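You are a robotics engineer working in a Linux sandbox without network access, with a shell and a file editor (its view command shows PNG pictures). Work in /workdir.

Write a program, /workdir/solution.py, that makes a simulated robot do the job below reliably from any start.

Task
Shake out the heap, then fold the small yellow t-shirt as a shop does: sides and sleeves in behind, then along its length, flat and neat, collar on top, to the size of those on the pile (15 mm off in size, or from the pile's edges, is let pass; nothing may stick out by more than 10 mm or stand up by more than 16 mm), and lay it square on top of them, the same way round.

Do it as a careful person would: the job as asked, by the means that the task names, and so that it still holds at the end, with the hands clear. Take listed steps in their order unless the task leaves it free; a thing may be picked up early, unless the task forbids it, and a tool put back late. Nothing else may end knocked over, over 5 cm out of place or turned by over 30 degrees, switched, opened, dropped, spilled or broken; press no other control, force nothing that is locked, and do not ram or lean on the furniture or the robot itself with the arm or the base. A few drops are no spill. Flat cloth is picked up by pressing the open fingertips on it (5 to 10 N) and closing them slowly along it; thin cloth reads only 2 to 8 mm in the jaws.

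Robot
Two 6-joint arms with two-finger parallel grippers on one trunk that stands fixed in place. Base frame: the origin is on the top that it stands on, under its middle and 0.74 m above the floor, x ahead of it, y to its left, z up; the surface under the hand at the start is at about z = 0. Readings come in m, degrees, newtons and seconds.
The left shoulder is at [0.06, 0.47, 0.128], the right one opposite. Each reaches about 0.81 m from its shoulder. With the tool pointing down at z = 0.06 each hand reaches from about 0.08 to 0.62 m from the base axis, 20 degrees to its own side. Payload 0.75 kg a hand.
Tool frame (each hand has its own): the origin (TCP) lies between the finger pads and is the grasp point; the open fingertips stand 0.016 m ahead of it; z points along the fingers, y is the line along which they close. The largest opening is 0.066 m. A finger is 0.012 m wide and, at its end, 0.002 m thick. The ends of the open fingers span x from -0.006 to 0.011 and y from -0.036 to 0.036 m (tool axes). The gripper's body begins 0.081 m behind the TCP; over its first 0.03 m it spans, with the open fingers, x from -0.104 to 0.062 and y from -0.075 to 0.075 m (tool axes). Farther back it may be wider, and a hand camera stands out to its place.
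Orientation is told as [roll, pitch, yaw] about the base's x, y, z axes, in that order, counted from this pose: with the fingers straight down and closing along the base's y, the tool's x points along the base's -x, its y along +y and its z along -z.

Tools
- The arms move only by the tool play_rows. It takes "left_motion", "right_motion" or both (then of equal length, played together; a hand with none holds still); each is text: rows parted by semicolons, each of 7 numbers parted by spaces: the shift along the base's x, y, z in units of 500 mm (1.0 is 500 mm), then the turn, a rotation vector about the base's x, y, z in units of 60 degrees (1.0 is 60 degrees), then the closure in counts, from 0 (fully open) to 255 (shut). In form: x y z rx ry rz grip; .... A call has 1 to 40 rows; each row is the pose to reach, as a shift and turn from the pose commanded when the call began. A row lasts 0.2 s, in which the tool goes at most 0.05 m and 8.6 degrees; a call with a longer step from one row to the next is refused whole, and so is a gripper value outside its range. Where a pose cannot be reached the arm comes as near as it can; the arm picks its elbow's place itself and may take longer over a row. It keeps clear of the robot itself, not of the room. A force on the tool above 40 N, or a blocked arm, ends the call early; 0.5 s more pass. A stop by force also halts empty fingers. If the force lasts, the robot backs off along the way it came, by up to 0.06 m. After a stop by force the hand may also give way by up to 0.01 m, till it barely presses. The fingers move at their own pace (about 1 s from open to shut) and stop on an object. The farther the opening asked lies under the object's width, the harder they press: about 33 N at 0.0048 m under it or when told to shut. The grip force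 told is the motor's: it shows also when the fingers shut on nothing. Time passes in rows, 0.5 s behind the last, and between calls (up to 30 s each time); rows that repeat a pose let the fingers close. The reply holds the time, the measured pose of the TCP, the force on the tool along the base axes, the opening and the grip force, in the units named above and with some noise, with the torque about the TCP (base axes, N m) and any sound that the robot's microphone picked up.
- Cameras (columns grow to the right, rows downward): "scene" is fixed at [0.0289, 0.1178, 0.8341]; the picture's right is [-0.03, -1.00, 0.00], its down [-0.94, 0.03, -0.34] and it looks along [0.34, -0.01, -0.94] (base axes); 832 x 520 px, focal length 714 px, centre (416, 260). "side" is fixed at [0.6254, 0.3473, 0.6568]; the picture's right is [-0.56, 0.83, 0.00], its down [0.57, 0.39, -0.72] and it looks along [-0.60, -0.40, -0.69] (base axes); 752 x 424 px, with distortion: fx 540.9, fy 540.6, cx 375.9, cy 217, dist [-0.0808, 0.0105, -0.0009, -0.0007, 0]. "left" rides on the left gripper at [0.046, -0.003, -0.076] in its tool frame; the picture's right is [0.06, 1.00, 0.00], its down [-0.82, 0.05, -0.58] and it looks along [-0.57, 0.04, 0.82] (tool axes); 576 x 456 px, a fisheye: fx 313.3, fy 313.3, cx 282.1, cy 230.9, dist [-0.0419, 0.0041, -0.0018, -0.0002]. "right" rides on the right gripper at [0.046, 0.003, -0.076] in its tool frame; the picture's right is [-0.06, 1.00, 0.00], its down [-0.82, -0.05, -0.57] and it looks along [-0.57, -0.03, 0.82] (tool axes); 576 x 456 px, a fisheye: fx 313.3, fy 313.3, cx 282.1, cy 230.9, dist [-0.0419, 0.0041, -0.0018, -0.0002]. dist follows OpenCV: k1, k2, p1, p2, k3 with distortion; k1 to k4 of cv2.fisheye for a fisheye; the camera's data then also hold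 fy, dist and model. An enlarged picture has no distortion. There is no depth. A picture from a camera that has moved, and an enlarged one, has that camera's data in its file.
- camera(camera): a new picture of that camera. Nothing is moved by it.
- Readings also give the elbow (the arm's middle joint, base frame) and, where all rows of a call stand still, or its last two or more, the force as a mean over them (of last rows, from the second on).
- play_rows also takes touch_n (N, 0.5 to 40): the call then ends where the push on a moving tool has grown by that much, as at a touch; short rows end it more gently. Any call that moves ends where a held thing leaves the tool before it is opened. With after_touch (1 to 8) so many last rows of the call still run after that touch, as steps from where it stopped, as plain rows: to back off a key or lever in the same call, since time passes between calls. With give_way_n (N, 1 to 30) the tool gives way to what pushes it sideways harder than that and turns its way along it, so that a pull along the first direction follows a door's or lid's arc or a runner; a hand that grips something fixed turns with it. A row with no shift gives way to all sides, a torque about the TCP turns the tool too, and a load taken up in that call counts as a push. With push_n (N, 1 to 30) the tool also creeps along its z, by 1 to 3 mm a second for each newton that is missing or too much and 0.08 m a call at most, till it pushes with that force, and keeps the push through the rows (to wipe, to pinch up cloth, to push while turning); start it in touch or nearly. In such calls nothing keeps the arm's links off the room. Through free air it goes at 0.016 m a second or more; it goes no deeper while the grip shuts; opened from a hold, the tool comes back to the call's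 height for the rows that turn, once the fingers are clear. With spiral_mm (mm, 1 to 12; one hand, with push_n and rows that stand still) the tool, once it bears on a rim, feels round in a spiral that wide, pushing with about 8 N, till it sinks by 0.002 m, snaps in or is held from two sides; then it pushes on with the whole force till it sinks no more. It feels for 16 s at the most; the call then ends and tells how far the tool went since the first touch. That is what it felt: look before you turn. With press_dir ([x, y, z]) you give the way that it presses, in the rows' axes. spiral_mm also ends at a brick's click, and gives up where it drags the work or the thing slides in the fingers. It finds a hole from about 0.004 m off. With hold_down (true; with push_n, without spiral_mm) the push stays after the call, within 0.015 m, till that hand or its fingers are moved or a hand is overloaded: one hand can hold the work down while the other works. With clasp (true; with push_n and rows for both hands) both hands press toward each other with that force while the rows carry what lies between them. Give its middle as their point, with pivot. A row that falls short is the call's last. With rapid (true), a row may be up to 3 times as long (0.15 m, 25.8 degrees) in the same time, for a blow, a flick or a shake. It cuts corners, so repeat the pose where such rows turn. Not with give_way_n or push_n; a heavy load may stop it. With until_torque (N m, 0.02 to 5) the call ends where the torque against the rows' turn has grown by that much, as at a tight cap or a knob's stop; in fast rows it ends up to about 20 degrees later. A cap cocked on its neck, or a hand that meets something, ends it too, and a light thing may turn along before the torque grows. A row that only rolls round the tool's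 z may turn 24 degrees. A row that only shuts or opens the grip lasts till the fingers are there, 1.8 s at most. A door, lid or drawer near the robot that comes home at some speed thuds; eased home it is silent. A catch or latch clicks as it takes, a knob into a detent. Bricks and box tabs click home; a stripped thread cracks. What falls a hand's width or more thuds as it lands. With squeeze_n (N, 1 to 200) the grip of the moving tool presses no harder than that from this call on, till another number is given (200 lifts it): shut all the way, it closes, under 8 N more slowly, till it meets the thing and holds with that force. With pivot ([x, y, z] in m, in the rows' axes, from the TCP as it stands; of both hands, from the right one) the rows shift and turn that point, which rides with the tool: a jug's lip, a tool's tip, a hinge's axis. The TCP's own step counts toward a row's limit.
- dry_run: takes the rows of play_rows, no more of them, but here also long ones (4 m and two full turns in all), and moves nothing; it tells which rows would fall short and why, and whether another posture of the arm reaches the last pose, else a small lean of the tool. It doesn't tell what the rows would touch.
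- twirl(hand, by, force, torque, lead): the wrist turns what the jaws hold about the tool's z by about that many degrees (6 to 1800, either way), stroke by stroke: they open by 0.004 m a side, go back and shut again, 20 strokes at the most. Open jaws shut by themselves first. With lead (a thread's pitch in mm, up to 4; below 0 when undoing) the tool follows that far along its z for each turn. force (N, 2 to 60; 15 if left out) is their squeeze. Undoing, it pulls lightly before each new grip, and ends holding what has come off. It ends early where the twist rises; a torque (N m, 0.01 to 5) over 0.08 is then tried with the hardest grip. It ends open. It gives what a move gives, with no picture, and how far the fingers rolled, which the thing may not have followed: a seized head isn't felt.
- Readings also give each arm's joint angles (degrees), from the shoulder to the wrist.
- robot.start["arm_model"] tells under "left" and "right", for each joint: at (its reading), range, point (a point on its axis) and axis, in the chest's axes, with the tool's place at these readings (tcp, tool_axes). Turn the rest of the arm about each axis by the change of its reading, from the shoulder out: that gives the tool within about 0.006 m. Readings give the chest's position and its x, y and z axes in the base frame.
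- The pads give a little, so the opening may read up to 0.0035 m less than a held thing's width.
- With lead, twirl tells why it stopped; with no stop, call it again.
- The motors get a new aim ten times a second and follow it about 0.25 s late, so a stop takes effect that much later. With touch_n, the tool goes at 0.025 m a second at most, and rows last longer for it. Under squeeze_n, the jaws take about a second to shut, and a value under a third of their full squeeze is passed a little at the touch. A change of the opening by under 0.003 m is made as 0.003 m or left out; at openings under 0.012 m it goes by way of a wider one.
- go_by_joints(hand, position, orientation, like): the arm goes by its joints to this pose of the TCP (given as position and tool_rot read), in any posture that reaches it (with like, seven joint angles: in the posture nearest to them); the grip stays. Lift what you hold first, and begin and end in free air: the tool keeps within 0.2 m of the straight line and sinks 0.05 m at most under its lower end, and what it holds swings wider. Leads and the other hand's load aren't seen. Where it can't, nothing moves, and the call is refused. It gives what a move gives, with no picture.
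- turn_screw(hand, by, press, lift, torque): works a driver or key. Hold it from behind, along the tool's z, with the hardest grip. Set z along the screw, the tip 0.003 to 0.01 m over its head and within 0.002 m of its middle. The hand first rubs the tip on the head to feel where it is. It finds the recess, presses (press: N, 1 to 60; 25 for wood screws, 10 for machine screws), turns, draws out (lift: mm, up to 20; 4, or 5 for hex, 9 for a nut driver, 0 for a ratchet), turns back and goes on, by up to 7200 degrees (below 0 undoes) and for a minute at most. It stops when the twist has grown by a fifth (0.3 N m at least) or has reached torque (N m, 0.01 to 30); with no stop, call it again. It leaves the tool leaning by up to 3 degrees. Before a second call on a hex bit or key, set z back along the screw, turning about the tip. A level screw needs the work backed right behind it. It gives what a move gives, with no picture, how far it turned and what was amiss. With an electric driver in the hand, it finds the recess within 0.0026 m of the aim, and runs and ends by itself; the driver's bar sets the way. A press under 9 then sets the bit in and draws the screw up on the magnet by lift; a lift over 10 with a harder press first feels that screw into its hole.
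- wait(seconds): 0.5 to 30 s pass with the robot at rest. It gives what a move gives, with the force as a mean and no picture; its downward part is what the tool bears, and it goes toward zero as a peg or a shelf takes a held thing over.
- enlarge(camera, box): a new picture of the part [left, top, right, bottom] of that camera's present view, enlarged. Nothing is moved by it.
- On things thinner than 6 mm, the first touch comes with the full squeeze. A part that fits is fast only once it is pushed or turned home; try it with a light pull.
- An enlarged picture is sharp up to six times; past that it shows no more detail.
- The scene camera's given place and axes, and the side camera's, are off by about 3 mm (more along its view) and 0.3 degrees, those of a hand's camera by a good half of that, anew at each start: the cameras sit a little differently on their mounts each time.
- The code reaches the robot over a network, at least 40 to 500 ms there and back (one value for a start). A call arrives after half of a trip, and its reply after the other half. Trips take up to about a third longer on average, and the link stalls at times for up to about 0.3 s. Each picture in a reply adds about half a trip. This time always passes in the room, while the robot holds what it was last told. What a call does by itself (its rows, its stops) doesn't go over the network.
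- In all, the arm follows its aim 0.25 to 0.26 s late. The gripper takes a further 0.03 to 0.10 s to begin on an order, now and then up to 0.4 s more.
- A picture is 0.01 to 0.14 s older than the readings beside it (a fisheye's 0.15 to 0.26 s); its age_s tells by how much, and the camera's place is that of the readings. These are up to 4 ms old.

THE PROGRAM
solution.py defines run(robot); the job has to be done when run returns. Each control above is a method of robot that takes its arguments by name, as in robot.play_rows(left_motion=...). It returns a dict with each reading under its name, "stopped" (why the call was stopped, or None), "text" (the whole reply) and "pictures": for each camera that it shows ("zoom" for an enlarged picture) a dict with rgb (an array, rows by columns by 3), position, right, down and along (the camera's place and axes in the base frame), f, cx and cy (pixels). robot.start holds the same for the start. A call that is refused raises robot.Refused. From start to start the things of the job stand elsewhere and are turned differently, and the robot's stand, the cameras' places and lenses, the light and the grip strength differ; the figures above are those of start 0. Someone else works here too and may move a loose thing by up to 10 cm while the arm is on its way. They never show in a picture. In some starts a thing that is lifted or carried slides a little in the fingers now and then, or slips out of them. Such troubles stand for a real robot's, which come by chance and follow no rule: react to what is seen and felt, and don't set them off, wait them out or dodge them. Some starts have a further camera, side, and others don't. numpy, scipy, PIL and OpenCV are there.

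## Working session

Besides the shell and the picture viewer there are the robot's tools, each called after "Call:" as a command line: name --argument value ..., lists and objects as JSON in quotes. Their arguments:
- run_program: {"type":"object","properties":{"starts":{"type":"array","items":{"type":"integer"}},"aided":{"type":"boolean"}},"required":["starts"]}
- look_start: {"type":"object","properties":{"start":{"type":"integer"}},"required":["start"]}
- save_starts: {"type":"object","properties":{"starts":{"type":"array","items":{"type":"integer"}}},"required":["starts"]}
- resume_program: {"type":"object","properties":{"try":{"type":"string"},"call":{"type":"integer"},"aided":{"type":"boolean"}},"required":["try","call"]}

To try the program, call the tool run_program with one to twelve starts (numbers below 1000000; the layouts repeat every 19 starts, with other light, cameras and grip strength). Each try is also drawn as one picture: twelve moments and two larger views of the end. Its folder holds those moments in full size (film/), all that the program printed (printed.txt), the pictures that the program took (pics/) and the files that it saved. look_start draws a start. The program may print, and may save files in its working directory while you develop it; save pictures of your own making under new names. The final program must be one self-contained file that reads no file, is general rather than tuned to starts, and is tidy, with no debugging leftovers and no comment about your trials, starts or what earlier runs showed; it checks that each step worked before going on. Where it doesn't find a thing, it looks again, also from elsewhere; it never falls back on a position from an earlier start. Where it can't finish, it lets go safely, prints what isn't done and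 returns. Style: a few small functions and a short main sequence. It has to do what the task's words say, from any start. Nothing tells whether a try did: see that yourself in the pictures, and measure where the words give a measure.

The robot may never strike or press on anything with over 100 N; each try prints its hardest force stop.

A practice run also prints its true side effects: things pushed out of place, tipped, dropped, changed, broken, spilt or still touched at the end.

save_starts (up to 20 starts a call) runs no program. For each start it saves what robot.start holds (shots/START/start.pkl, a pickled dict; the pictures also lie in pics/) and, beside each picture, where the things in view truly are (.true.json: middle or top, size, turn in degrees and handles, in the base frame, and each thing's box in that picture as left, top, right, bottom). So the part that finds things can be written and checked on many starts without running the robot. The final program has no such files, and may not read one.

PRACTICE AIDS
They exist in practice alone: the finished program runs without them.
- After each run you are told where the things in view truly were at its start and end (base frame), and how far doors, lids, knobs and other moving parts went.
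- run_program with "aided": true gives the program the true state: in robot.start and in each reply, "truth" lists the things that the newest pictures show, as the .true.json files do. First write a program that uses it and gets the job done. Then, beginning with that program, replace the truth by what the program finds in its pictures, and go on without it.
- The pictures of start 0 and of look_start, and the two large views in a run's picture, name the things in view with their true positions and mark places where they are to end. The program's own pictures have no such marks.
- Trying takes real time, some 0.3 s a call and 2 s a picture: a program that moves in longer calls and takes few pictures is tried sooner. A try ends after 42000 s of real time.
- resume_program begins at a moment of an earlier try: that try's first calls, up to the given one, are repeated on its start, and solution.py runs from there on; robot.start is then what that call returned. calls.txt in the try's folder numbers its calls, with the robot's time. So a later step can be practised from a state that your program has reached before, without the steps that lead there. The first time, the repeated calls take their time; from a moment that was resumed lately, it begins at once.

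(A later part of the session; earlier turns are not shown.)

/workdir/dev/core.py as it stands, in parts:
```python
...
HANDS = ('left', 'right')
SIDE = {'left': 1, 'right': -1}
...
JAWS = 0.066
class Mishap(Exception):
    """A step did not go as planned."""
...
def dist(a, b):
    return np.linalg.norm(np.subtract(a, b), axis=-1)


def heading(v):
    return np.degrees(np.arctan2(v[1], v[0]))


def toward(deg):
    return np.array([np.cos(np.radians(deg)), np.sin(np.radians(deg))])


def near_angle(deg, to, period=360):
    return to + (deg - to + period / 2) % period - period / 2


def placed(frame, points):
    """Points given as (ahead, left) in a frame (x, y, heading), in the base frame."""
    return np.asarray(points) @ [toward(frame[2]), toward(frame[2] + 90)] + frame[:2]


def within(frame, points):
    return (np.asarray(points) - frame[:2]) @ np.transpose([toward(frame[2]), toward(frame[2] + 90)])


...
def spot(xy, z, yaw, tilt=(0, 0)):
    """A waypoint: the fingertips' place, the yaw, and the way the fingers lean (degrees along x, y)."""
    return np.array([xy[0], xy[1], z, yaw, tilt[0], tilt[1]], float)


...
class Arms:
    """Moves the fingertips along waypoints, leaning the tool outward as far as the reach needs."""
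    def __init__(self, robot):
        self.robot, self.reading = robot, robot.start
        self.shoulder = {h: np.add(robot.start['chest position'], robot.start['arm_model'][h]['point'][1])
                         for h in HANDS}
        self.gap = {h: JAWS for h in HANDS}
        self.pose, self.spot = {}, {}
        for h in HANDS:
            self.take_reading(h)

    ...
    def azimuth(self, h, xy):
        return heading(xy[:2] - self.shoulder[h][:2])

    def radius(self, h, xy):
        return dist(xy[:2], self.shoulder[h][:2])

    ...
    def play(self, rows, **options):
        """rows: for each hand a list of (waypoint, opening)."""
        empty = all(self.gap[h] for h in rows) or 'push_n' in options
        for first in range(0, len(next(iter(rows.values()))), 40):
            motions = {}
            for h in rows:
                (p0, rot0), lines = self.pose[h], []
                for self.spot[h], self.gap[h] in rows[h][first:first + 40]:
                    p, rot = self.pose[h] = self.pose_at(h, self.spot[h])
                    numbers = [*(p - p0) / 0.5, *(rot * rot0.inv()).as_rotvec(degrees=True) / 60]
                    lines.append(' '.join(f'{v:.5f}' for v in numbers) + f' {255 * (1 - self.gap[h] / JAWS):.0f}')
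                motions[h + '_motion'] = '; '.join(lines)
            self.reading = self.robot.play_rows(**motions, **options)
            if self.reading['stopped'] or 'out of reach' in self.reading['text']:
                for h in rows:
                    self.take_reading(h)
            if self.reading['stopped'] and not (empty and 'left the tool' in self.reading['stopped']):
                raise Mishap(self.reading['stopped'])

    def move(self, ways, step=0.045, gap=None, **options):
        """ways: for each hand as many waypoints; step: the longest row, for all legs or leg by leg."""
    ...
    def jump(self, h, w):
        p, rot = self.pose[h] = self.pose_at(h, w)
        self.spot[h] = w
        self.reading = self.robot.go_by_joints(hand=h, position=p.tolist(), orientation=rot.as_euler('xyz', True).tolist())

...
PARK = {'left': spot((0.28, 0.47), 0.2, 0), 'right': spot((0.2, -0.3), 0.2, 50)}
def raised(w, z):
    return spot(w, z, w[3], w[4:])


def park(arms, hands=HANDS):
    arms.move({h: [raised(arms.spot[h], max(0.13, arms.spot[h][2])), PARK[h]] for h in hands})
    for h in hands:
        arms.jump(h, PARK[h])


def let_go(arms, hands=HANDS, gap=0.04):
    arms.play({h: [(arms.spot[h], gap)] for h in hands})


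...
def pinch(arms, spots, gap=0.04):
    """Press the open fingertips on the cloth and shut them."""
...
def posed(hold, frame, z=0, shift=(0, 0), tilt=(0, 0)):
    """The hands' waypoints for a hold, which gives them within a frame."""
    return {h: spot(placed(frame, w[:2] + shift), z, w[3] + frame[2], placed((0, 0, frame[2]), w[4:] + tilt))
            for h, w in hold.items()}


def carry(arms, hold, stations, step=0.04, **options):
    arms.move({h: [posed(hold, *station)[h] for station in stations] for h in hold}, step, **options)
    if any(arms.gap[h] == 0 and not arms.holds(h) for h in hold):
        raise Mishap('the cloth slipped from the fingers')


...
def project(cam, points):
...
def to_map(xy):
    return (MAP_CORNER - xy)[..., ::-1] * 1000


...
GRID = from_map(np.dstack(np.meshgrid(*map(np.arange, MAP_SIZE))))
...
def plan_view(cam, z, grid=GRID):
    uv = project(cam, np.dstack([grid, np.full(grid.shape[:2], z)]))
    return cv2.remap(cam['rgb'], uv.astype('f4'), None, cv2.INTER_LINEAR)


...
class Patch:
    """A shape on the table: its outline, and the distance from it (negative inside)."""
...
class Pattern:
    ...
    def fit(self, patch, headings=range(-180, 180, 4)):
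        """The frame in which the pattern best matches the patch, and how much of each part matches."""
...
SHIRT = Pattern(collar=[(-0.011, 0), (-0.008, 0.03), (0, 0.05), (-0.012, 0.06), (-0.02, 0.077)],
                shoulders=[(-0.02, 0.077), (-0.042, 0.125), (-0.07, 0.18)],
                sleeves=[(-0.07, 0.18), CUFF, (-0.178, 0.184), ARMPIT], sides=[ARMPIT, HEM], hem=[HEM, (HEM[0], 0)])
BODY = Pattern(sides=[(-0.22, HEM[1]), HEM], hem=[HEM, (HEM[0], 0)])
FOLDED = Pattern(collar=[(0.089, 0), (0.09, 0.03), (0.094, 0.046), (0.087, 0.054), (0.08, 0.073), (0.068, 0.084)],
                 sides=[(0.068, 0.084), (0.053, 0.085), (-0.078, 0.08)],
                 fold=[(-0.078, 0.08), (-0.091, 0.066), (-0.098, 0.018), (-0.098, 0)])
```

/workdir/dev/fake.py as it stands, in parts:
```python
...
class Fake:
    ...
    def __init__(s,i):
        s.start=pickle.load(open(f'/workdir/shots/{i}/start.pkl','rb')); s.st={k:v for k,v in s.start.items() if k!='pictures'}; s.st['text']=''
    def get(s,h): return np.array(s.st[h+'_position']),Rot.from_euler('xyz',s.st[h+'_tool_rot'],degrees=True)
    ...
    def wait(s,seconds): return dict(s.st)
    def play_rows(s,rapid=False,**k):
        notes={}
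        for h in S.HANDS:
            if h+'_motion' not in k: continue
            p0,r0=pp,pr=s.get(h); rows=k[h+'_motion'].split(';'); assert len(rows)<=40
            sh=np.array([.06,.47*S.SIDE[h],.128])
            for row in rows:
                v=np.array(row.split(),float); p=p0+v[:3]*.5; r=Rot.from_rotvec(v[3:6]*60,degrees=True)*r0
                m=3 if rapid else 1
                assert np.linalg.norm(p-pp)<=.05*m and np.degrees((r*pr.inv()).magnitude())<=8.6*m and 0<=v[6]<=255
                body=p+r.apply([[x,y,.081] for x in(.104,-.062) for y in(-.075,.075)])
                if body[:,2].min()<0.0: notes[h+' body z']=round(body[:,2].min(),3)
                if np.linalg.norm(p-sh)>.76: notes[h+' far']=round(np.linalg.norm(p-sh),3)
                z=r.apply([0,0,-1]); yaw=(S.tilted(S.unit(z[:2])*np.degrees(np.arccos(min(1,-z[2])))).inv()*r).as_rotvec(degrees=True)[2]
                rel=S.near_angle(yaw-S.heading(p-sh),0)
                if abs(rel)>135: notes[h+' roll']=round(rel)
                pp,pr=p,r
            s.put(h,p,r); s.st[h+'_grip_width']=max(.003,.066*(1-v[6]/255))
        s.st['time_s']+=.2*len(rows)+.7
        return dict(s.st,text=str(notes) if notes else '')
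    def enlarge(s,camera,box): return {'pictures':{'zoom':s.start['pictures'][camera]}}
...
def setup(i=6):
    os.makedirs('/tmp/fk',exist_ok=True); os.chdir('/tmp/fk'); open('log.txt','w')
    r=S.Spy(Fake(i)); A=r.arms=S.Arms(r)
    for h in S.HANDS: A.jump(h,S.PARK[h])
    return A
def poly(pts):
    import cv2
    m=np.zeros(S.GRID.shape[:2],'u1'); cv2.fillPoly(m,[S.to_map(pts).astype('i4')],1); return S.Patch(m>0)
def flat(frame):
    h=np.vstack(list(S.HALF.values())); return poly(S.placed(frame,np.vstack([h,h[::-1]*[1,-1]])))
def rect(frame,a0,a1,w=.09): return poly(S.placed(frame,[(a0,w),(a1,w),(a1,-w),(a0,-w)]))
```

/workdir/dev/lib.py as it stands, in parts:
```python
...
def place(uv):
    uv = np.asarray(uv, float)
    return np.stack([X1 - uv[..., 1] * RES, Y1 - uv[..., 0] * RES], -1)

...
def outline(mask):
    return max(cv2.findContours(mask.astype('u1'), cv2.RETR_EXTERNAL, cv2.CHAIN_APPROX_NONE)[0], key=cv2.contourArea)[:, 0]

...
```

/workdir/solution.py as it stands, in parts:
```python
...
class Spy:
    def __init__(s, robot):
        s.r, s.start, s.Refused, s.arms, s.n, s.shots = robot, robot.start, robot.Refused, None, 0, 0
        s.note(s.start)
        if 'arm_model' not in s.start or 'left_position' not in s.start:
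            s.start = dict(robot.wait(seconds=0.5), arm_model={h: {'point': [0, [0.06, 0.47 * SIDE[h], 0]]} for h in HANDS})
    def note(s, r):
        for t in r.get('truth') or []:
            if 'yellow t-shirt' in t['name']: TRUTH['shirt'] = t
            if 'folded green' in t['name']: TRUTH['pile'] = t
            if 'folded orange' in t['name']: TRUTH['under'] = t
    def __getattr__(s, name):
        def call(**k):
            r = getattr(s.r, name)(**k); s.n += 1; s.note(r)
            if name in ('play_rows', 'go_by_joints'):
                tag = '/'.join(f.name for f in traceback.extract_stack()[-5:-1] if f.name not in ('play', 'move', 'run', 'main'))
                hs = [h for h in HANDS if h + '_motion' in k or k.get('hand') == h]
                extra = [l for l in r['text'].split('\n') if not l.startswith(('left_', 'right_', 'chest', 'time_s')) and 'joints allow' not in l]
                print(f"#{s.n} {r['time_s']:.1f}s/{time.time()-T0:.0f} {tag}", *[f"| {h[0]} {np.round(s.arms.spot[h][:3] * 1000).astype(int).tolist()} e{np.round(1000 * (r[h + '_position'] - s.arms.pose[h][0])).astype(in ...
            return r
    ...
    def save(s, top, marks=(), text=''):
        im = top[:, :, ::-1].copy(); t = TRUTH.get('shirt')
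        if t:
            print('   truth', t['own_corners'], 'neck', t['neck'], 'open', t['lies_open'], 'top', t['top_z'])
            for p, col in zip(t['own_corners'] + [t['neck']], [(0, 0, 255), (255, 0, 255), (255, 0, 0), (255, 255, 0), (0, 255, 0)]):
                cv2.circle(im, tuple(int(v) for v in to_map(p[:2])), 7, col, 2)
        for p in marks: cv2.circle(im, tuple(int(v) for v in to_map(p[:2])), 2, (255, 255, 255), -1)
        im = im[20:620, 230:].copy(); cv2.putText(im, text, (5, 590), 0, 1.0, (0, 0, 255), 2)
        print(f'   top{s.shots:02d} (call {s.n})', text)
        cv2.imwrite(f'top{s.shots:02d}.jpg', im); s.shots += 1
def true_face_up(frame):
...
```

```bash
cd /workdir && cat > dev/job.py <<'E'


def see(arms, colour, z, camera='scene'):
    """The patch of that colour, whose edges lie at height z."""
    mask = colour(plan_view(arms.robot.camera(camera=camera)['pictures'][camera], z))
    if not mask.any():
        raise Mishap(f'nothing {colour.__name__} is in sight')
    return Patch(mask)


def bounds(patch, facing):
    """The frame and the size of the smallest rectangle round the patch."""
    middle, _, angle = cv2.minAreaRect((patch.outline * 1000).astype('f4'))
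    frame = np.array([*np.divide(middle, 1000), near_angle(angle, facing, 90)])
    return frame, np.ptp(within(frame, patch.outline), axis=0)


# ---------------------------------------------------------------- shaking out

FLAT = np.array([0.515, 0.045, 0])         # where both hands reach both fold lines
LANE = np.array([(0.15, -0.08), (0.6, 0.22)])


def trail(arms, shirt, xy, lane=LANE):
    """Hang the shirt from one point, shake it and draw it out along the lane; gives its two ends."""
    h = 'left'
    inward = GRID[(dist(GRID, xy) < 0.04) & (shirt.field < 0)].mean(0) - xy
    pinch(arms, {h: spot(xy, 0, near_angle(heading(inward) + 90, arms.azimuth(h, xy), 180))})
    high, dip = spot((0.27, 0.03), 0.58, -60), spot((0.27, 0.03), 0.48, -60)
    arms.move({h: [spot((xy + shirt.middle) / 2, 0.25, -60), high]})
    arms.move({h: [dip, high, dip, high, high]}, 0.14, rapid=True)
    arc = [spot(lane[0] + np.sin(a) * (lane[1] - lane[0]), 0.015 + 0.47 * np.cos(a), -60) for a in np.radians(range(0, 91, 15))]
    arms.move({h: [arc[0]] * 2 + arc})
    let_go(arms, [h], 0.045)
    park(arms, [h])
    rope = see(arms, yellow, 0.004)
    head = rope.tip(rope.outline @ (lane[1] - lane[0]))
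    return rope, head, rope.tip(dist(rope.outline, head))


def spread(arms, left, right):
    """Take the shirt by two points, shake it out between the hands and lay it down away from the robot."""
    def hold(span):
        return {h: spot((0, SIDE[h] * span / 2), 0, -90 * SIDE[h]) for h in HANDS}
    start, above = np.array([*(left + right) / 2, near_angle(heading(left - right) - 90, 0)]), np.array([0.3, 0.06, 0])
    pinch(arms, posed(hold(dist(left, right)), start))
    carry(arms, hold(min(dist(left, right), 0.41)), [((start + above) / 2, 0.2)], 0.045)
    wide = hold(min(dist(left, right) + 0.015, 0.41))
    carry(arms, wide, [(above, 0.44)], 0.045)
    carry(arms, wide, [(above, 0.38, (0.07, 0)), (above, 0.45)] * 2 + [(above, 0.44)], 0.14, rapid=True)
    carry(arms, wide, [(above, z, (-0.15, 0)) for z in (0.41, 0.38, 0.36)], 0.035)
    carry(arms, wide, [(above, 0.25, (0.01, 0)), (above, 0.06, (0.18, 0)), (above, 0.012, (0.23, 0))], [0.04, 0.04, 0.03])
    let_go(arms)
    park(arms)


def lift_hem(arms, shirt, frame):
    """Raise the hem so that the collar falls out, and draw the shirt back to the folding place."""
    seen = within(frame, shirt.outline)
    inset, yaw, gap = HEM_HOLD
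    corners = {h: seen[np.argmax(seen @ [-1, SIDE[h]] - (seen[:, 0] > -0.3))] for h in HANDS}
    hold = {h: spot(corners[h] + np.multiply(inset, [1, -SIDE[h]]), 0, -yaw * SIDE[h]) for h in HANDS}
    pinch(arms, posed(hold, frame), gap)
    ahead, z = HEM_LIFT
    carry(arms, hold, [(frame, z * np.sin(a), (ahead * (1 - np.cos(a)), 0)) for a in np.radians([30, 60, 90, 90])])
    snap(arms, 'side')
    carry(arms, hold, [(FLAT, 0.2, (0.19, 0)), (FLAT, 0.05, (0.06, 0), (15, 0)), (FLAT, 0.008, (0.012, 0), (15, 0))], [0.04, 0.04, 0.025])
    let_go(arms, gap=0.025)
    carry(arms, hold, [(FLAT, 0.016, (-0.02, 0), (5, 0))], 0.015)
    park(arms)


def shake_out(arms):
    """Work until the shirt lies flat, front up, in the folding place; gives its frame."""
    laid = False
    for _ in range(ROUNDS):
        shirt = see(arms, yellow, 0.004)
        (frame, match), (body, square) = SHIRT.fit(shirt), BODY.fit(shirt, range(-24, 25, 4))
        note('fit', frame, list(match.values()), body, list(square.values()), shirt.area)
        ends = [shirt.tip(shirt.outline @ toward(frame[2] + 75 * s)) for s in (1, -1)]
        ends.sort(key=lambda end: -end[1])
        tip, lane = shirt.tip(-shirt.outline[:, 0] if laid else dist(shirt.outline, shirt.outline.mean(0)), 0.013), LANE
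        try:
            if min(match['collar'], match['shoulders']) > 0.7 and min(match['sides'], match['hem']) > 0.8:
                if not front_up(arms, frame):
                    tip, lane = ends[0], LANE[::-1] + [(-0.03, -0.02), (0.02, -0.03)]
                elif dist(frame[:2], FLAT[:2]) < 0.035 and abs(frame[2]) < 8:
                    return shirt, frame
            elif min(square.values()) > 0.85 and body[0] > 0.58:
                lift_hem(arms, shirt, body)
                continue
            known = match['collar'] + match['shoulders'] > 1.35 or min(square.values()) > 0.85
            if lane is not LANE or not (known and shirt.area > 0.07 and all(arms.radius(h, e) < 0.7 for h, e in zip(HANDS, ends))):
                shirt, *ends = trail(arms, shirt, tip, lane)
                note('rope', dist(*ends))
                if dist(*ends) < 0.345:
                    shirt, *ends = trail(arms, shirt, ends[1])
                    note('rope', dist(*ends))
            spread(arms, *sorted(ends, key=lambda end: -end[1]))
            laid = True
        except Mishap as trouble:
            note('MISHAP', str(trouble))
            let_go(arms, gap=0.05)
            park(arms)
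            laid = False
    raise Mishap('the shirt would not lie flat')


# ---------------------------------------------------------------- folding

WIDTH, LENGTH, PILE_TOP = 0.172, 0.197, 0.041


def fold_side(arms, shirt, frame, goal, s):
    """Lift the shirt along a fold line, so that the side and sleeve hang, and lay it down over them."""
    line = np.arange(-0.45, 0.03, 0.001)
    line = line[shirt.off(placed(frame, np.c_[line, 0 * line + s * WIDTH / 2])) < 0]
    def hold(stretch):
        return {h: spot((a, s * WIDTH / 2), 0, 0)
                for h, a in zip(HANDS[::s], (line[-1] - 0.022 + stretch, line[0] + 0.02 - stretch))}
    def station(where, z, inward, tilt=0):
        return where, z, (0, -s * inward), (0, -s * tilt)
    pinch(arms, posed(hold(0), frame), 0.034)
    carry(arms, hold(STRETCH), [station(frame, 0.08, 0.055), station(goal, 0.16, 0.12)] + [station(goal, 0.172, 0.15)] * 2, 0.03)
    snap(arms, 'side')
    carry(arms, hold(STRETCH), [station(goal, 0.125, 0.122), station(goal, 0.048, 0.06, 10), station(goal, 0.008, 0.015, 15)], 0.02)
    let_go(arms, gap=0.022)
    carry(arms, hold(STRETCH), [station(goal, 0.016, -0.02, 15)], 0.015)
    park(arms)
    return see(arms, yellow, 0.008)


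def fold_sides(arms, shirt, frame):
    goal = np.array([FLAT[0], -0.005, 0])
    shirt = fold_side(arms, shirt, frame, goal, -1)
    edge = within(goal, shirt.outline)
    slope, offset = np.polyfit(*edge[(abs(edge[:, 0] + 0.21) < 0.15) & (edge[:, 1] < -0.03)].T, 1)
    frame = np.array([*placed(goal, (0, offset + WIDTH / 2 + 0.004)), np.degrees(slope)])
    note('edge', frame)
    strip, size = bounds(fold_side(arms, shirt, frame, frame, 1), 0)
    note('strip', strip, size)
    if abs(size[1] - WIDTH) > 0.04 or size[0] < 0.36:
        raise Mishap('the sides are not folded in evenly')
    return strip, size


def fold_onto(arms, strip, size, pile):
    """Hang the strip from its middle and lay it on the pile, the hem half underneath."""
    def hold(half):
        return {h: spot((0, SIDE[h] * half), 0, -90 * SIDE[h], (0, -31 * SIDE[h])) for h in HANDS}
    def station(ahead, z, tilt=0):
        return pile, PILE_TOP + z, (ahead, 0), (tilt, 0)
    crease = np.array([*placed(strip, (size[0] / 2 - LENGTH + 0.003, 0)), strip[2]])
    pinch(arms, posed(hold(U), crease))
    carry(arms, hold(U + 0.003), [(crease, 0.275), station(0.105, 0.235)])
    snap(arms, 'side')
    carry(arms, hold(U + 0.003), [station(0.1, 0.18), station(0.05, 0.155), station(-0.02, 0.1, 5),
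                                  station(-0.065, 0.045, 10), station(-0.087, 0.015, 15)], 0.022)
    snap(arms, 'side')
    let_go(arms, gap=0.022)
    carry(arms, hold(U + 0.003), [station(-0.124, 0.025, 15)], 0.015)
    park(arms)


# ---------------------------------------------------------------- the pile

def find_pile(arms, colour, z, about=(0.36, 0.42)):
    """Look for the pile beside the mat, with the scene camera and then with the left hand's."""
    h = 'left'
    for camera in 'scene', h, h:
        view = spot((0.13, 0.17), 0.2, -70) if camera == 'scene' else spot((max(0.24, about[0] - 0.1), min(about[1], 0.48)), 0.27, 0)
        arms.move({h: [raised(arms.spot[h], 0.2), view, view]}, gap=JAWS)
        try:
            patch = see(arms, colour, z, camera)
        except Mishap:
            continue
        frame, match = FOLDED.fit(patch, range(-88, 89, 4))
        note('pile', camera, frame, list(match.values()), patch.area)
        if patch.area > 0.026 and np.mean(list(match.values())) > 0.7 and not (BOTH and camera == 'scene'):
            return frame
        about = patch.middle
    raise Mishap('the pile is not to be found')


def draw_pile(arms, pile, goal):
    """Slide the pile, by pressing on its top, to where both hands reach it."""
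    h = 'left'
    for _ in range(3):
        on = spot(pile, PILE_TOP + 0.003, -40)
        arms.move({h: [raised(on, 0.13), raised(on, 0.065), on]}, [0.048, 0.045, 0.01], JAWS)
        arms.move({h: [on] * 4}, push_n=7)
        arms.move({h: [spot(goal, on[2], on[3] + goal[2] - pile[2])] * 2}, 0.02, push_n=7)
        park(arms, [h])
        pile, match = FOLDED.fit(see(arms, green, 0.03))
        note('drawn', pile, list(match.values()))
        if dist(pile[:2], goal[:2]) < 0.03 and abs(pile[2] - goal[2]) < 12:
            return pile
    raise Mishap('the pile would not slide')


def push_pile(arms, pile, goal, way):
    """Push the pile by its lowest shirt; way is the side pushed toward, in degrees from the collar."""
    def behind(frame, back, z=0.012):
        facing = frame[2] + way
        return spot(frame[:2] - back * toward(facing), z, near_angle(facing, -45, 180), 32 * toward(facing))
    h, half = 'left', 0.085 if way else 0.094
    start, end = behind(pile, half + 0.03), behind(goal, half - 0.005)
    end[3] = start[3] + goal[2] - pile[2]
    off = end - spot(0.03 * toward(goal[2] + way), -0.015, 0)
    arms.move({h: [raised(arms.spot[h], 0.17), raised(start, 0.17), raised(start, 0.04), start]}, [0.048] * 3 + [0.015], JAWS)
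    arms.move({h: [behind(pile, half), end, end, off, raised(off, 0.17)]}, [0.012, 0.016, 0.016, 0.02, 0.045])


def return_pile(arms, pile, home):
    ahead, left = within([*pile[:2], (pile[2] + home[2]) / 2], home[:2])
    if ahead > 0.2 * left:
        goal = np.array([*placed(pile, (ahead, 0)), pile[2]])
        push_pile(arms, pile, goal, 0)
        pile = goal
    push_pile(arms, pile, home, 90)
    note('home', find_pile(arms, yellow, 0.05, home), home)
    park(arms)


def main(arms):
    for h in HANDS:
        arms.jump(h, PARK[h])
    strip, size = fold_sides(arms, *shake_out(arms))
    finish(arms, strip)


def finish(arms, strip):
    home = find_pile(arms, green, 0.03)
    pile = draw_pile(arms, home, np.array([0.305, strip[1] + 0.195, 0]))
    fold_onto(arms, *bounds(see(arms, yellow, 0.008), 0), pile)
    packet = see(arms, yellow, 0.052)
    q = within(pile, packet.outline)
    note('packet', *bounds(packet, 0), q.min(0), q.max(0))
    snap(arms, 'side')
    return_pile(arms, pile, home)
E
cat > dev/dbg.py <<'E'

# ================================================================ DEBUG
import builtins, os, time, traceback
T0 = time.time()
try: START = int(os.getcwd().split('start')[-1].split('_')[0])
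except ValueError: START = int(os.environ.get('START', 0))
def print(*a):
    with open('log.txt', 'a') as f: builtins.print(*a, file=f)
def note(*a):
    print('  ', *[x if isinstance(x, str) else str(np.round(x, 3).tolist()).replace(', ', ',') for x in a])
TRUTH = {}
class Spy:
    def __init__(s, robot):
        s.r, s.start, s.Refused, s.arms, s.n, s.shots, s.last = robot, robot.start, robot.Refused, None, 0, 0, None
        s.note(s.start)
        if 'arm_model' not in s.start or 'left_position' not in s.start:
            s.start = dict(robot.wait(seconds=0.5), arm_model={h: {'point': [0, [0.06, 0.47 * SIDE[h], 0]]} for h in HANDS})
    def note(s, r):
        for t in r.get('truth') or []:
            if 'yellow t-shirt' in t['name']: TRUTH['shirt'] = t
            if 'folded green' in t['name']: TRUTH['pile'] = t
            if 'folded orange' in t['name']: TRUTH['under'] = t
    def __getattr__(s, name):
        def call(**k):
            r = s.last = getattr(s.r, name)(**k); s.n += 1; s.note(r)
            if name in ('play_rows', 'go_by_joints'):
                tag = '/'.join(f.name for f in traceback.extract_stack()[-5:-1] if f.name not in ('play', 'move', 'run', 'main', 'carry', '<module>', '_run_code'))
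                hs = [h for h in HANDS if h + '_motion' in k or k.get('hand') == h]
                extra = [l for l in r['text'].split('\n') if not l.startswith(('left_', 'right_', 'chest', 'time_s')) and 'joints allow' not in l]
                print(f"#{s.n} {r['time_s']:.1f}s/{time.time()-T0:.0f} {tag}", *[f"| {h[0]} {np.round(s.arms.spot[h][:3] * 1000).astype(int).tolist()} e{np.round(1000 * (r[h + '_position'] - s.arms.pose[h][0])).astype(int).tolist()} F{np.round(r[h + '_ft_force']).astype(int).tolist()} w{r[h + '_grip_width'] * 1000:.1f}".replace(', ', ',') for h in hs], *(['!!'] if any(extra) else []), *extra)
            return r
        return call
_see = see
def see(arms, colour, z, camera='scene'):
    try:
        P = None
        P = _see(arms, colour, z, camera)
        return P
    finally:
        s = arms.robot; im = plan_view(s.last['pictures'][camera], z)[:, :, ::-1].copy(); t = TRUTH.get('shirt')
        if t and colour is yellow:
            note('truth', t['own_corners'], 'neck', t['neck'], 'open', t['lies_open'], 'top', t['top_z'])
            for p, col in zip(t['own_corners'] + [t['neck']], [(0, 0, 255), (255, 0, 255), (255, 0, 0), (255, 255, 0), (0, 255, 0)]):
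                cv2.circle(im, tuple(int(v) for v in to_map(p[:2])), 7, col, 2)
        if z > 0.02 and 'pile' in TRUTH:
            p = np.array([*TRUTH['pile']['centre'][:2], TRUTH['pile']['yaw'] + 90])
            note('truepile', p, 'under', within(p, TRUTH['under']['centre'][:2]) if 'under' in TRUTH else '', *(['BOX', within(p, np.array(t['corners'])[:, :2]), 'top', t['top_z']] if colour is yellow and t else []))
        if P is not None:
            for p in P.outline[::12]: cv2.circle(im, tuple(int(v) for v in to_map(p)), 1, (255, 255, 255), -1)
        x0 = 0 if P is not None and P.middle[1] > 0.27 else 260
        im = im[30:630, x0:x0 + 620].copy(); cv2.putText(im, f'{s.n} ' + traceback.extract_stack()[-2].name, (5, 590), 0, 1.3, (0, 0, 255), 3)
        print(f'   top{s.shots:02d} (call {s.n})')
        cv2.imwrite(f'top{s.shots:02d}.jpg', im); s.shots += 1
def snap(arms, *cams):
    for c in cams:
        try:
            if c == 'side':
                p = np.mean([arms.spot[h][:3] for h in HANDS if arms.gap[h] == 0] or [[0.31, 0.2, 0.1]], 0) * [1, 1, 0.55]
                if 'side' not in TRUTH: TRUTH['side'] = arms.robot.camera(camera=c)['pictures'][c]
                size = np.array(TRUTH['side']['rgb'].shape[1::-1])
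                uv = np.clip(project(TRUTH['side'], p), [150, 94], size - [150, 94])
                r = arms.robot.enlarge(camera=c, box=[int(v) for v in (*(uv - [150, 94]), *(uv + [150, 94]))])['pictures']['zoom']
            else:
                r = arms.robot.camera(camera=c)['pictures'][c]
            cv2.imwrite(f'snap{arms.robot.n:03d}.jpg', r['rgb'][:, :, ::-1])
        except (arms.robot.Refused, KeyError): pass
def true_face_up(frame):
    c = np.array(TRUTH['shirt']['own_corners'])[:, :2]
    return within(frame, c[3])[1] > within(frame, c[2])[1]
E
cat > dev/v1.py <<'E'

V = START // 19
ROUNDS, BOTH = 6, True
HEM_HOLD = [((0.018, 0.018), 90, 0.028), ((0.013, 0.024), 0, 0.034)][V % 2]
HEM_LIFT = [(0.2, 0.31), (0.28, 0.28), (0.25, 0.255)][V % 3]
STRETCH = [0.004, 0.009][V // 2 % 2]
U = [0.046, 0.052, 0.058][V // 4 % 3]
def front_up(arms, frame):
    neck = project(arms.robot.start['pictures']['scene'], [*placed(frame, (-0.03, 0)), 0])
    cam = arms.robot.enlarge(camera='scene', box=[int(v) for v in np.clip([*(neck - [96, 60]), *(neck + [96, 60])], 0, [832, 520] * 2)])['pictures']['zoom']
    note('FACE', str(true_face_up(frame)), frame)
    return true_face_up(frame)
def run(robot):
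    robot = Spy(robot)
    arms = robot.arms = Arms(robot)
    try:
        main(arms)
    except Mishap as e:
        note('MISHAP', str(e))
E
cat dev/core.py dev/job.py dev/dbg.py dev/v1.py > solution.py
python3 - <<'E'
s=open('/workdir/dev/fake.py').read()
s=s[:s.index('def flat(')]+'''def flat(frame):
    h=S.SHIRT.points[:len(S.SHIRT.points)//2]; return poly(S.placed(frame,np.vstack([h,h[::-1]*[1,-1]])))
def rect(frame,a0,a1,w=.09): return poly(S.placed(frame,[(a0,w),(a1,w),(a1,-w),(a0,-w)]))
'''
s=s.replace("                if abs(rel)>135","                wr=p+r.apply([0,0,.2])-sh\n                if np.hypot(*wr[:2])<.165: notes[h+' wrist']=round(np.hypot(*wr[:2]),3)\n                if abs(rel)>135")
open('/workdir/dev/fake.py','w').write(s)
E
cat > dev/k1.py <<'E'
from fake import *
A=setup(2)
P=S.see(A,S.yellow,.004)
S.trail(A,P,P.tip(-P.outline[:,0]))
S.trail(A,flat(S.FLAT),np.array([.41,.26]),S.LANE[::-1] + [(-0.03, -0.02), (0.02, -0.03)])
S.spread(A,np.array([.59,.21]),np.array([.24,-.03]))
f=np.array([.63,.06,2]); S.lift_hem(A,flat(f),f)
g=np.array([.515,-.005,0])
S.fold_side(A,flat(S.FLAT),S.FLAT,g,-1); S.fold_side(A,flat(g),g,g,1)
pile=np.array([.31,.205,0])
S.fold_onto(A,np.array([.32,-.005,0]),np.array([.39,.175]),pile)
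try: S.find_pile(A,S.green,.03)
except S.Mishap: pass
try: S.draw_pile(A,np.array([.3,.45,-12]),pile)
except S.Mishap: pass
S.find_pile=lambda *a:0
for home in [(.339,.412,-35),(.398,.424,26),(.3,.453,-12),(.417,.479,1)]:
    S.return_pile(A,pile,np.array(home))
print(''.join(l for l in open('log.txt') if '!!' in l), A.reading['time_s'])
E
cd dev; python3 k1.py; START=19 python3 k1.py | tail -1
```

```text
#70 138.8s/1 fold_onto | l [223,254,56] e[0,0,0] F[0,1,0] w3.0 | r [223,156,56] e[0,0,0] F[-1,-2,0] w3.0 !! {'left wrist': np.float64(0.153)}
#72 139.7s/1 fold_onto/let_go | l [223,254,56] e[0,0,0] F[0,1,0] w22.0 | r [223,156,56] e[0,0,0] F[-1,-2,0] w22.0 !! {'left wrist': np.float64(0.153)}
#73 141.0s/1 fold_onto | l [186,254,66] e[0,0,0] F[0,1,0] w22.0 | r [186,156,66] e[0,0,0] F[-1,-2,0] w22.0 !! {'left wrist': np.float64(0.129)}
#74 144.7s/1 fold_onto/park | l [280,470,200] e[0,0,0] F[0,1,0] w22.0 | r [200,-300,200] e[0,0,0] F[-1,-2,0] w22.0 !! {'left wrist': np.float64(0.158)}
#89 170.4s/2 draw_pile | l [310,205,44] e[0,0,0] F[0,1,0] w66.0 !! {'left roll': -159}
#90 176.7s/2 draw_pile/park | l [280,470,200] e[0,0,0] F[0,1,0] w66.0 !! {'left roll': -139}
#95 186.2s/2 draw_pile | l [310,205,44] e[0,0,0] F[0,1,0] w66.0 !! {'left roll': -159}
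#96 192.5s/2 draw_pile/park | l [280,470,200] e[0,0,0] F[0,1,0] w66.0 !! {'left roll': -139}
 263.3
 261.90000000000003
```

```bash
cd /workdir && python3 - <<'E'
s=open('dev/job.py').read()
s=s.replace("return {h: spot((0, SIDE[h] * half), 0, -90 * SIDE[h], (0, -31 * SIDE[h])) for h in HANDS}","return {'left': spot((0, half), 0, -90, (0, -25)), 'right': spot((0, -half), 0, 90, (0, 36))}")
s=s.replace("FOLDED.fit(see(arms, green, 0.03))","FOLDED.fit(see(arms, green, 0.03), range(-88, 89, 4))").replace("[0.305, strip[1]","[0.312, strip[1]")
open('dev/job.py','w').write(s)
print([19*(12+i)+l for i,l in enumerate([0,1,2,3,4,5,7,8,9,10,13,16])])
E
cat dev/core.py dev/job.py dev/dbg.py dev/v1.py > solution.py; (cd dev; python3 k1.py)
```

```text
[228, 248, 268, 288, 308, 328, 349, 369, 389, 409, 431, 453]
#73 141.0s/2 fold_onto | l [186,254,66] e[0,0,0] F[0,1,0] w22.0 | r [186,156,66] e[0,0,0] F[-1,-2,0] w22.0 !! {'left wrist': np.float64(0.145)}
#74 144.5s/2 fold_onto/park | l [280,470,200] e[0,0,0] F[0,1,0] w22.0 | r [200,-300,200] e[0,0,0] F[-1,-2,0] w22.0 !! {'left wrist': np.float64(0.157)}
 252.70000000000002
```

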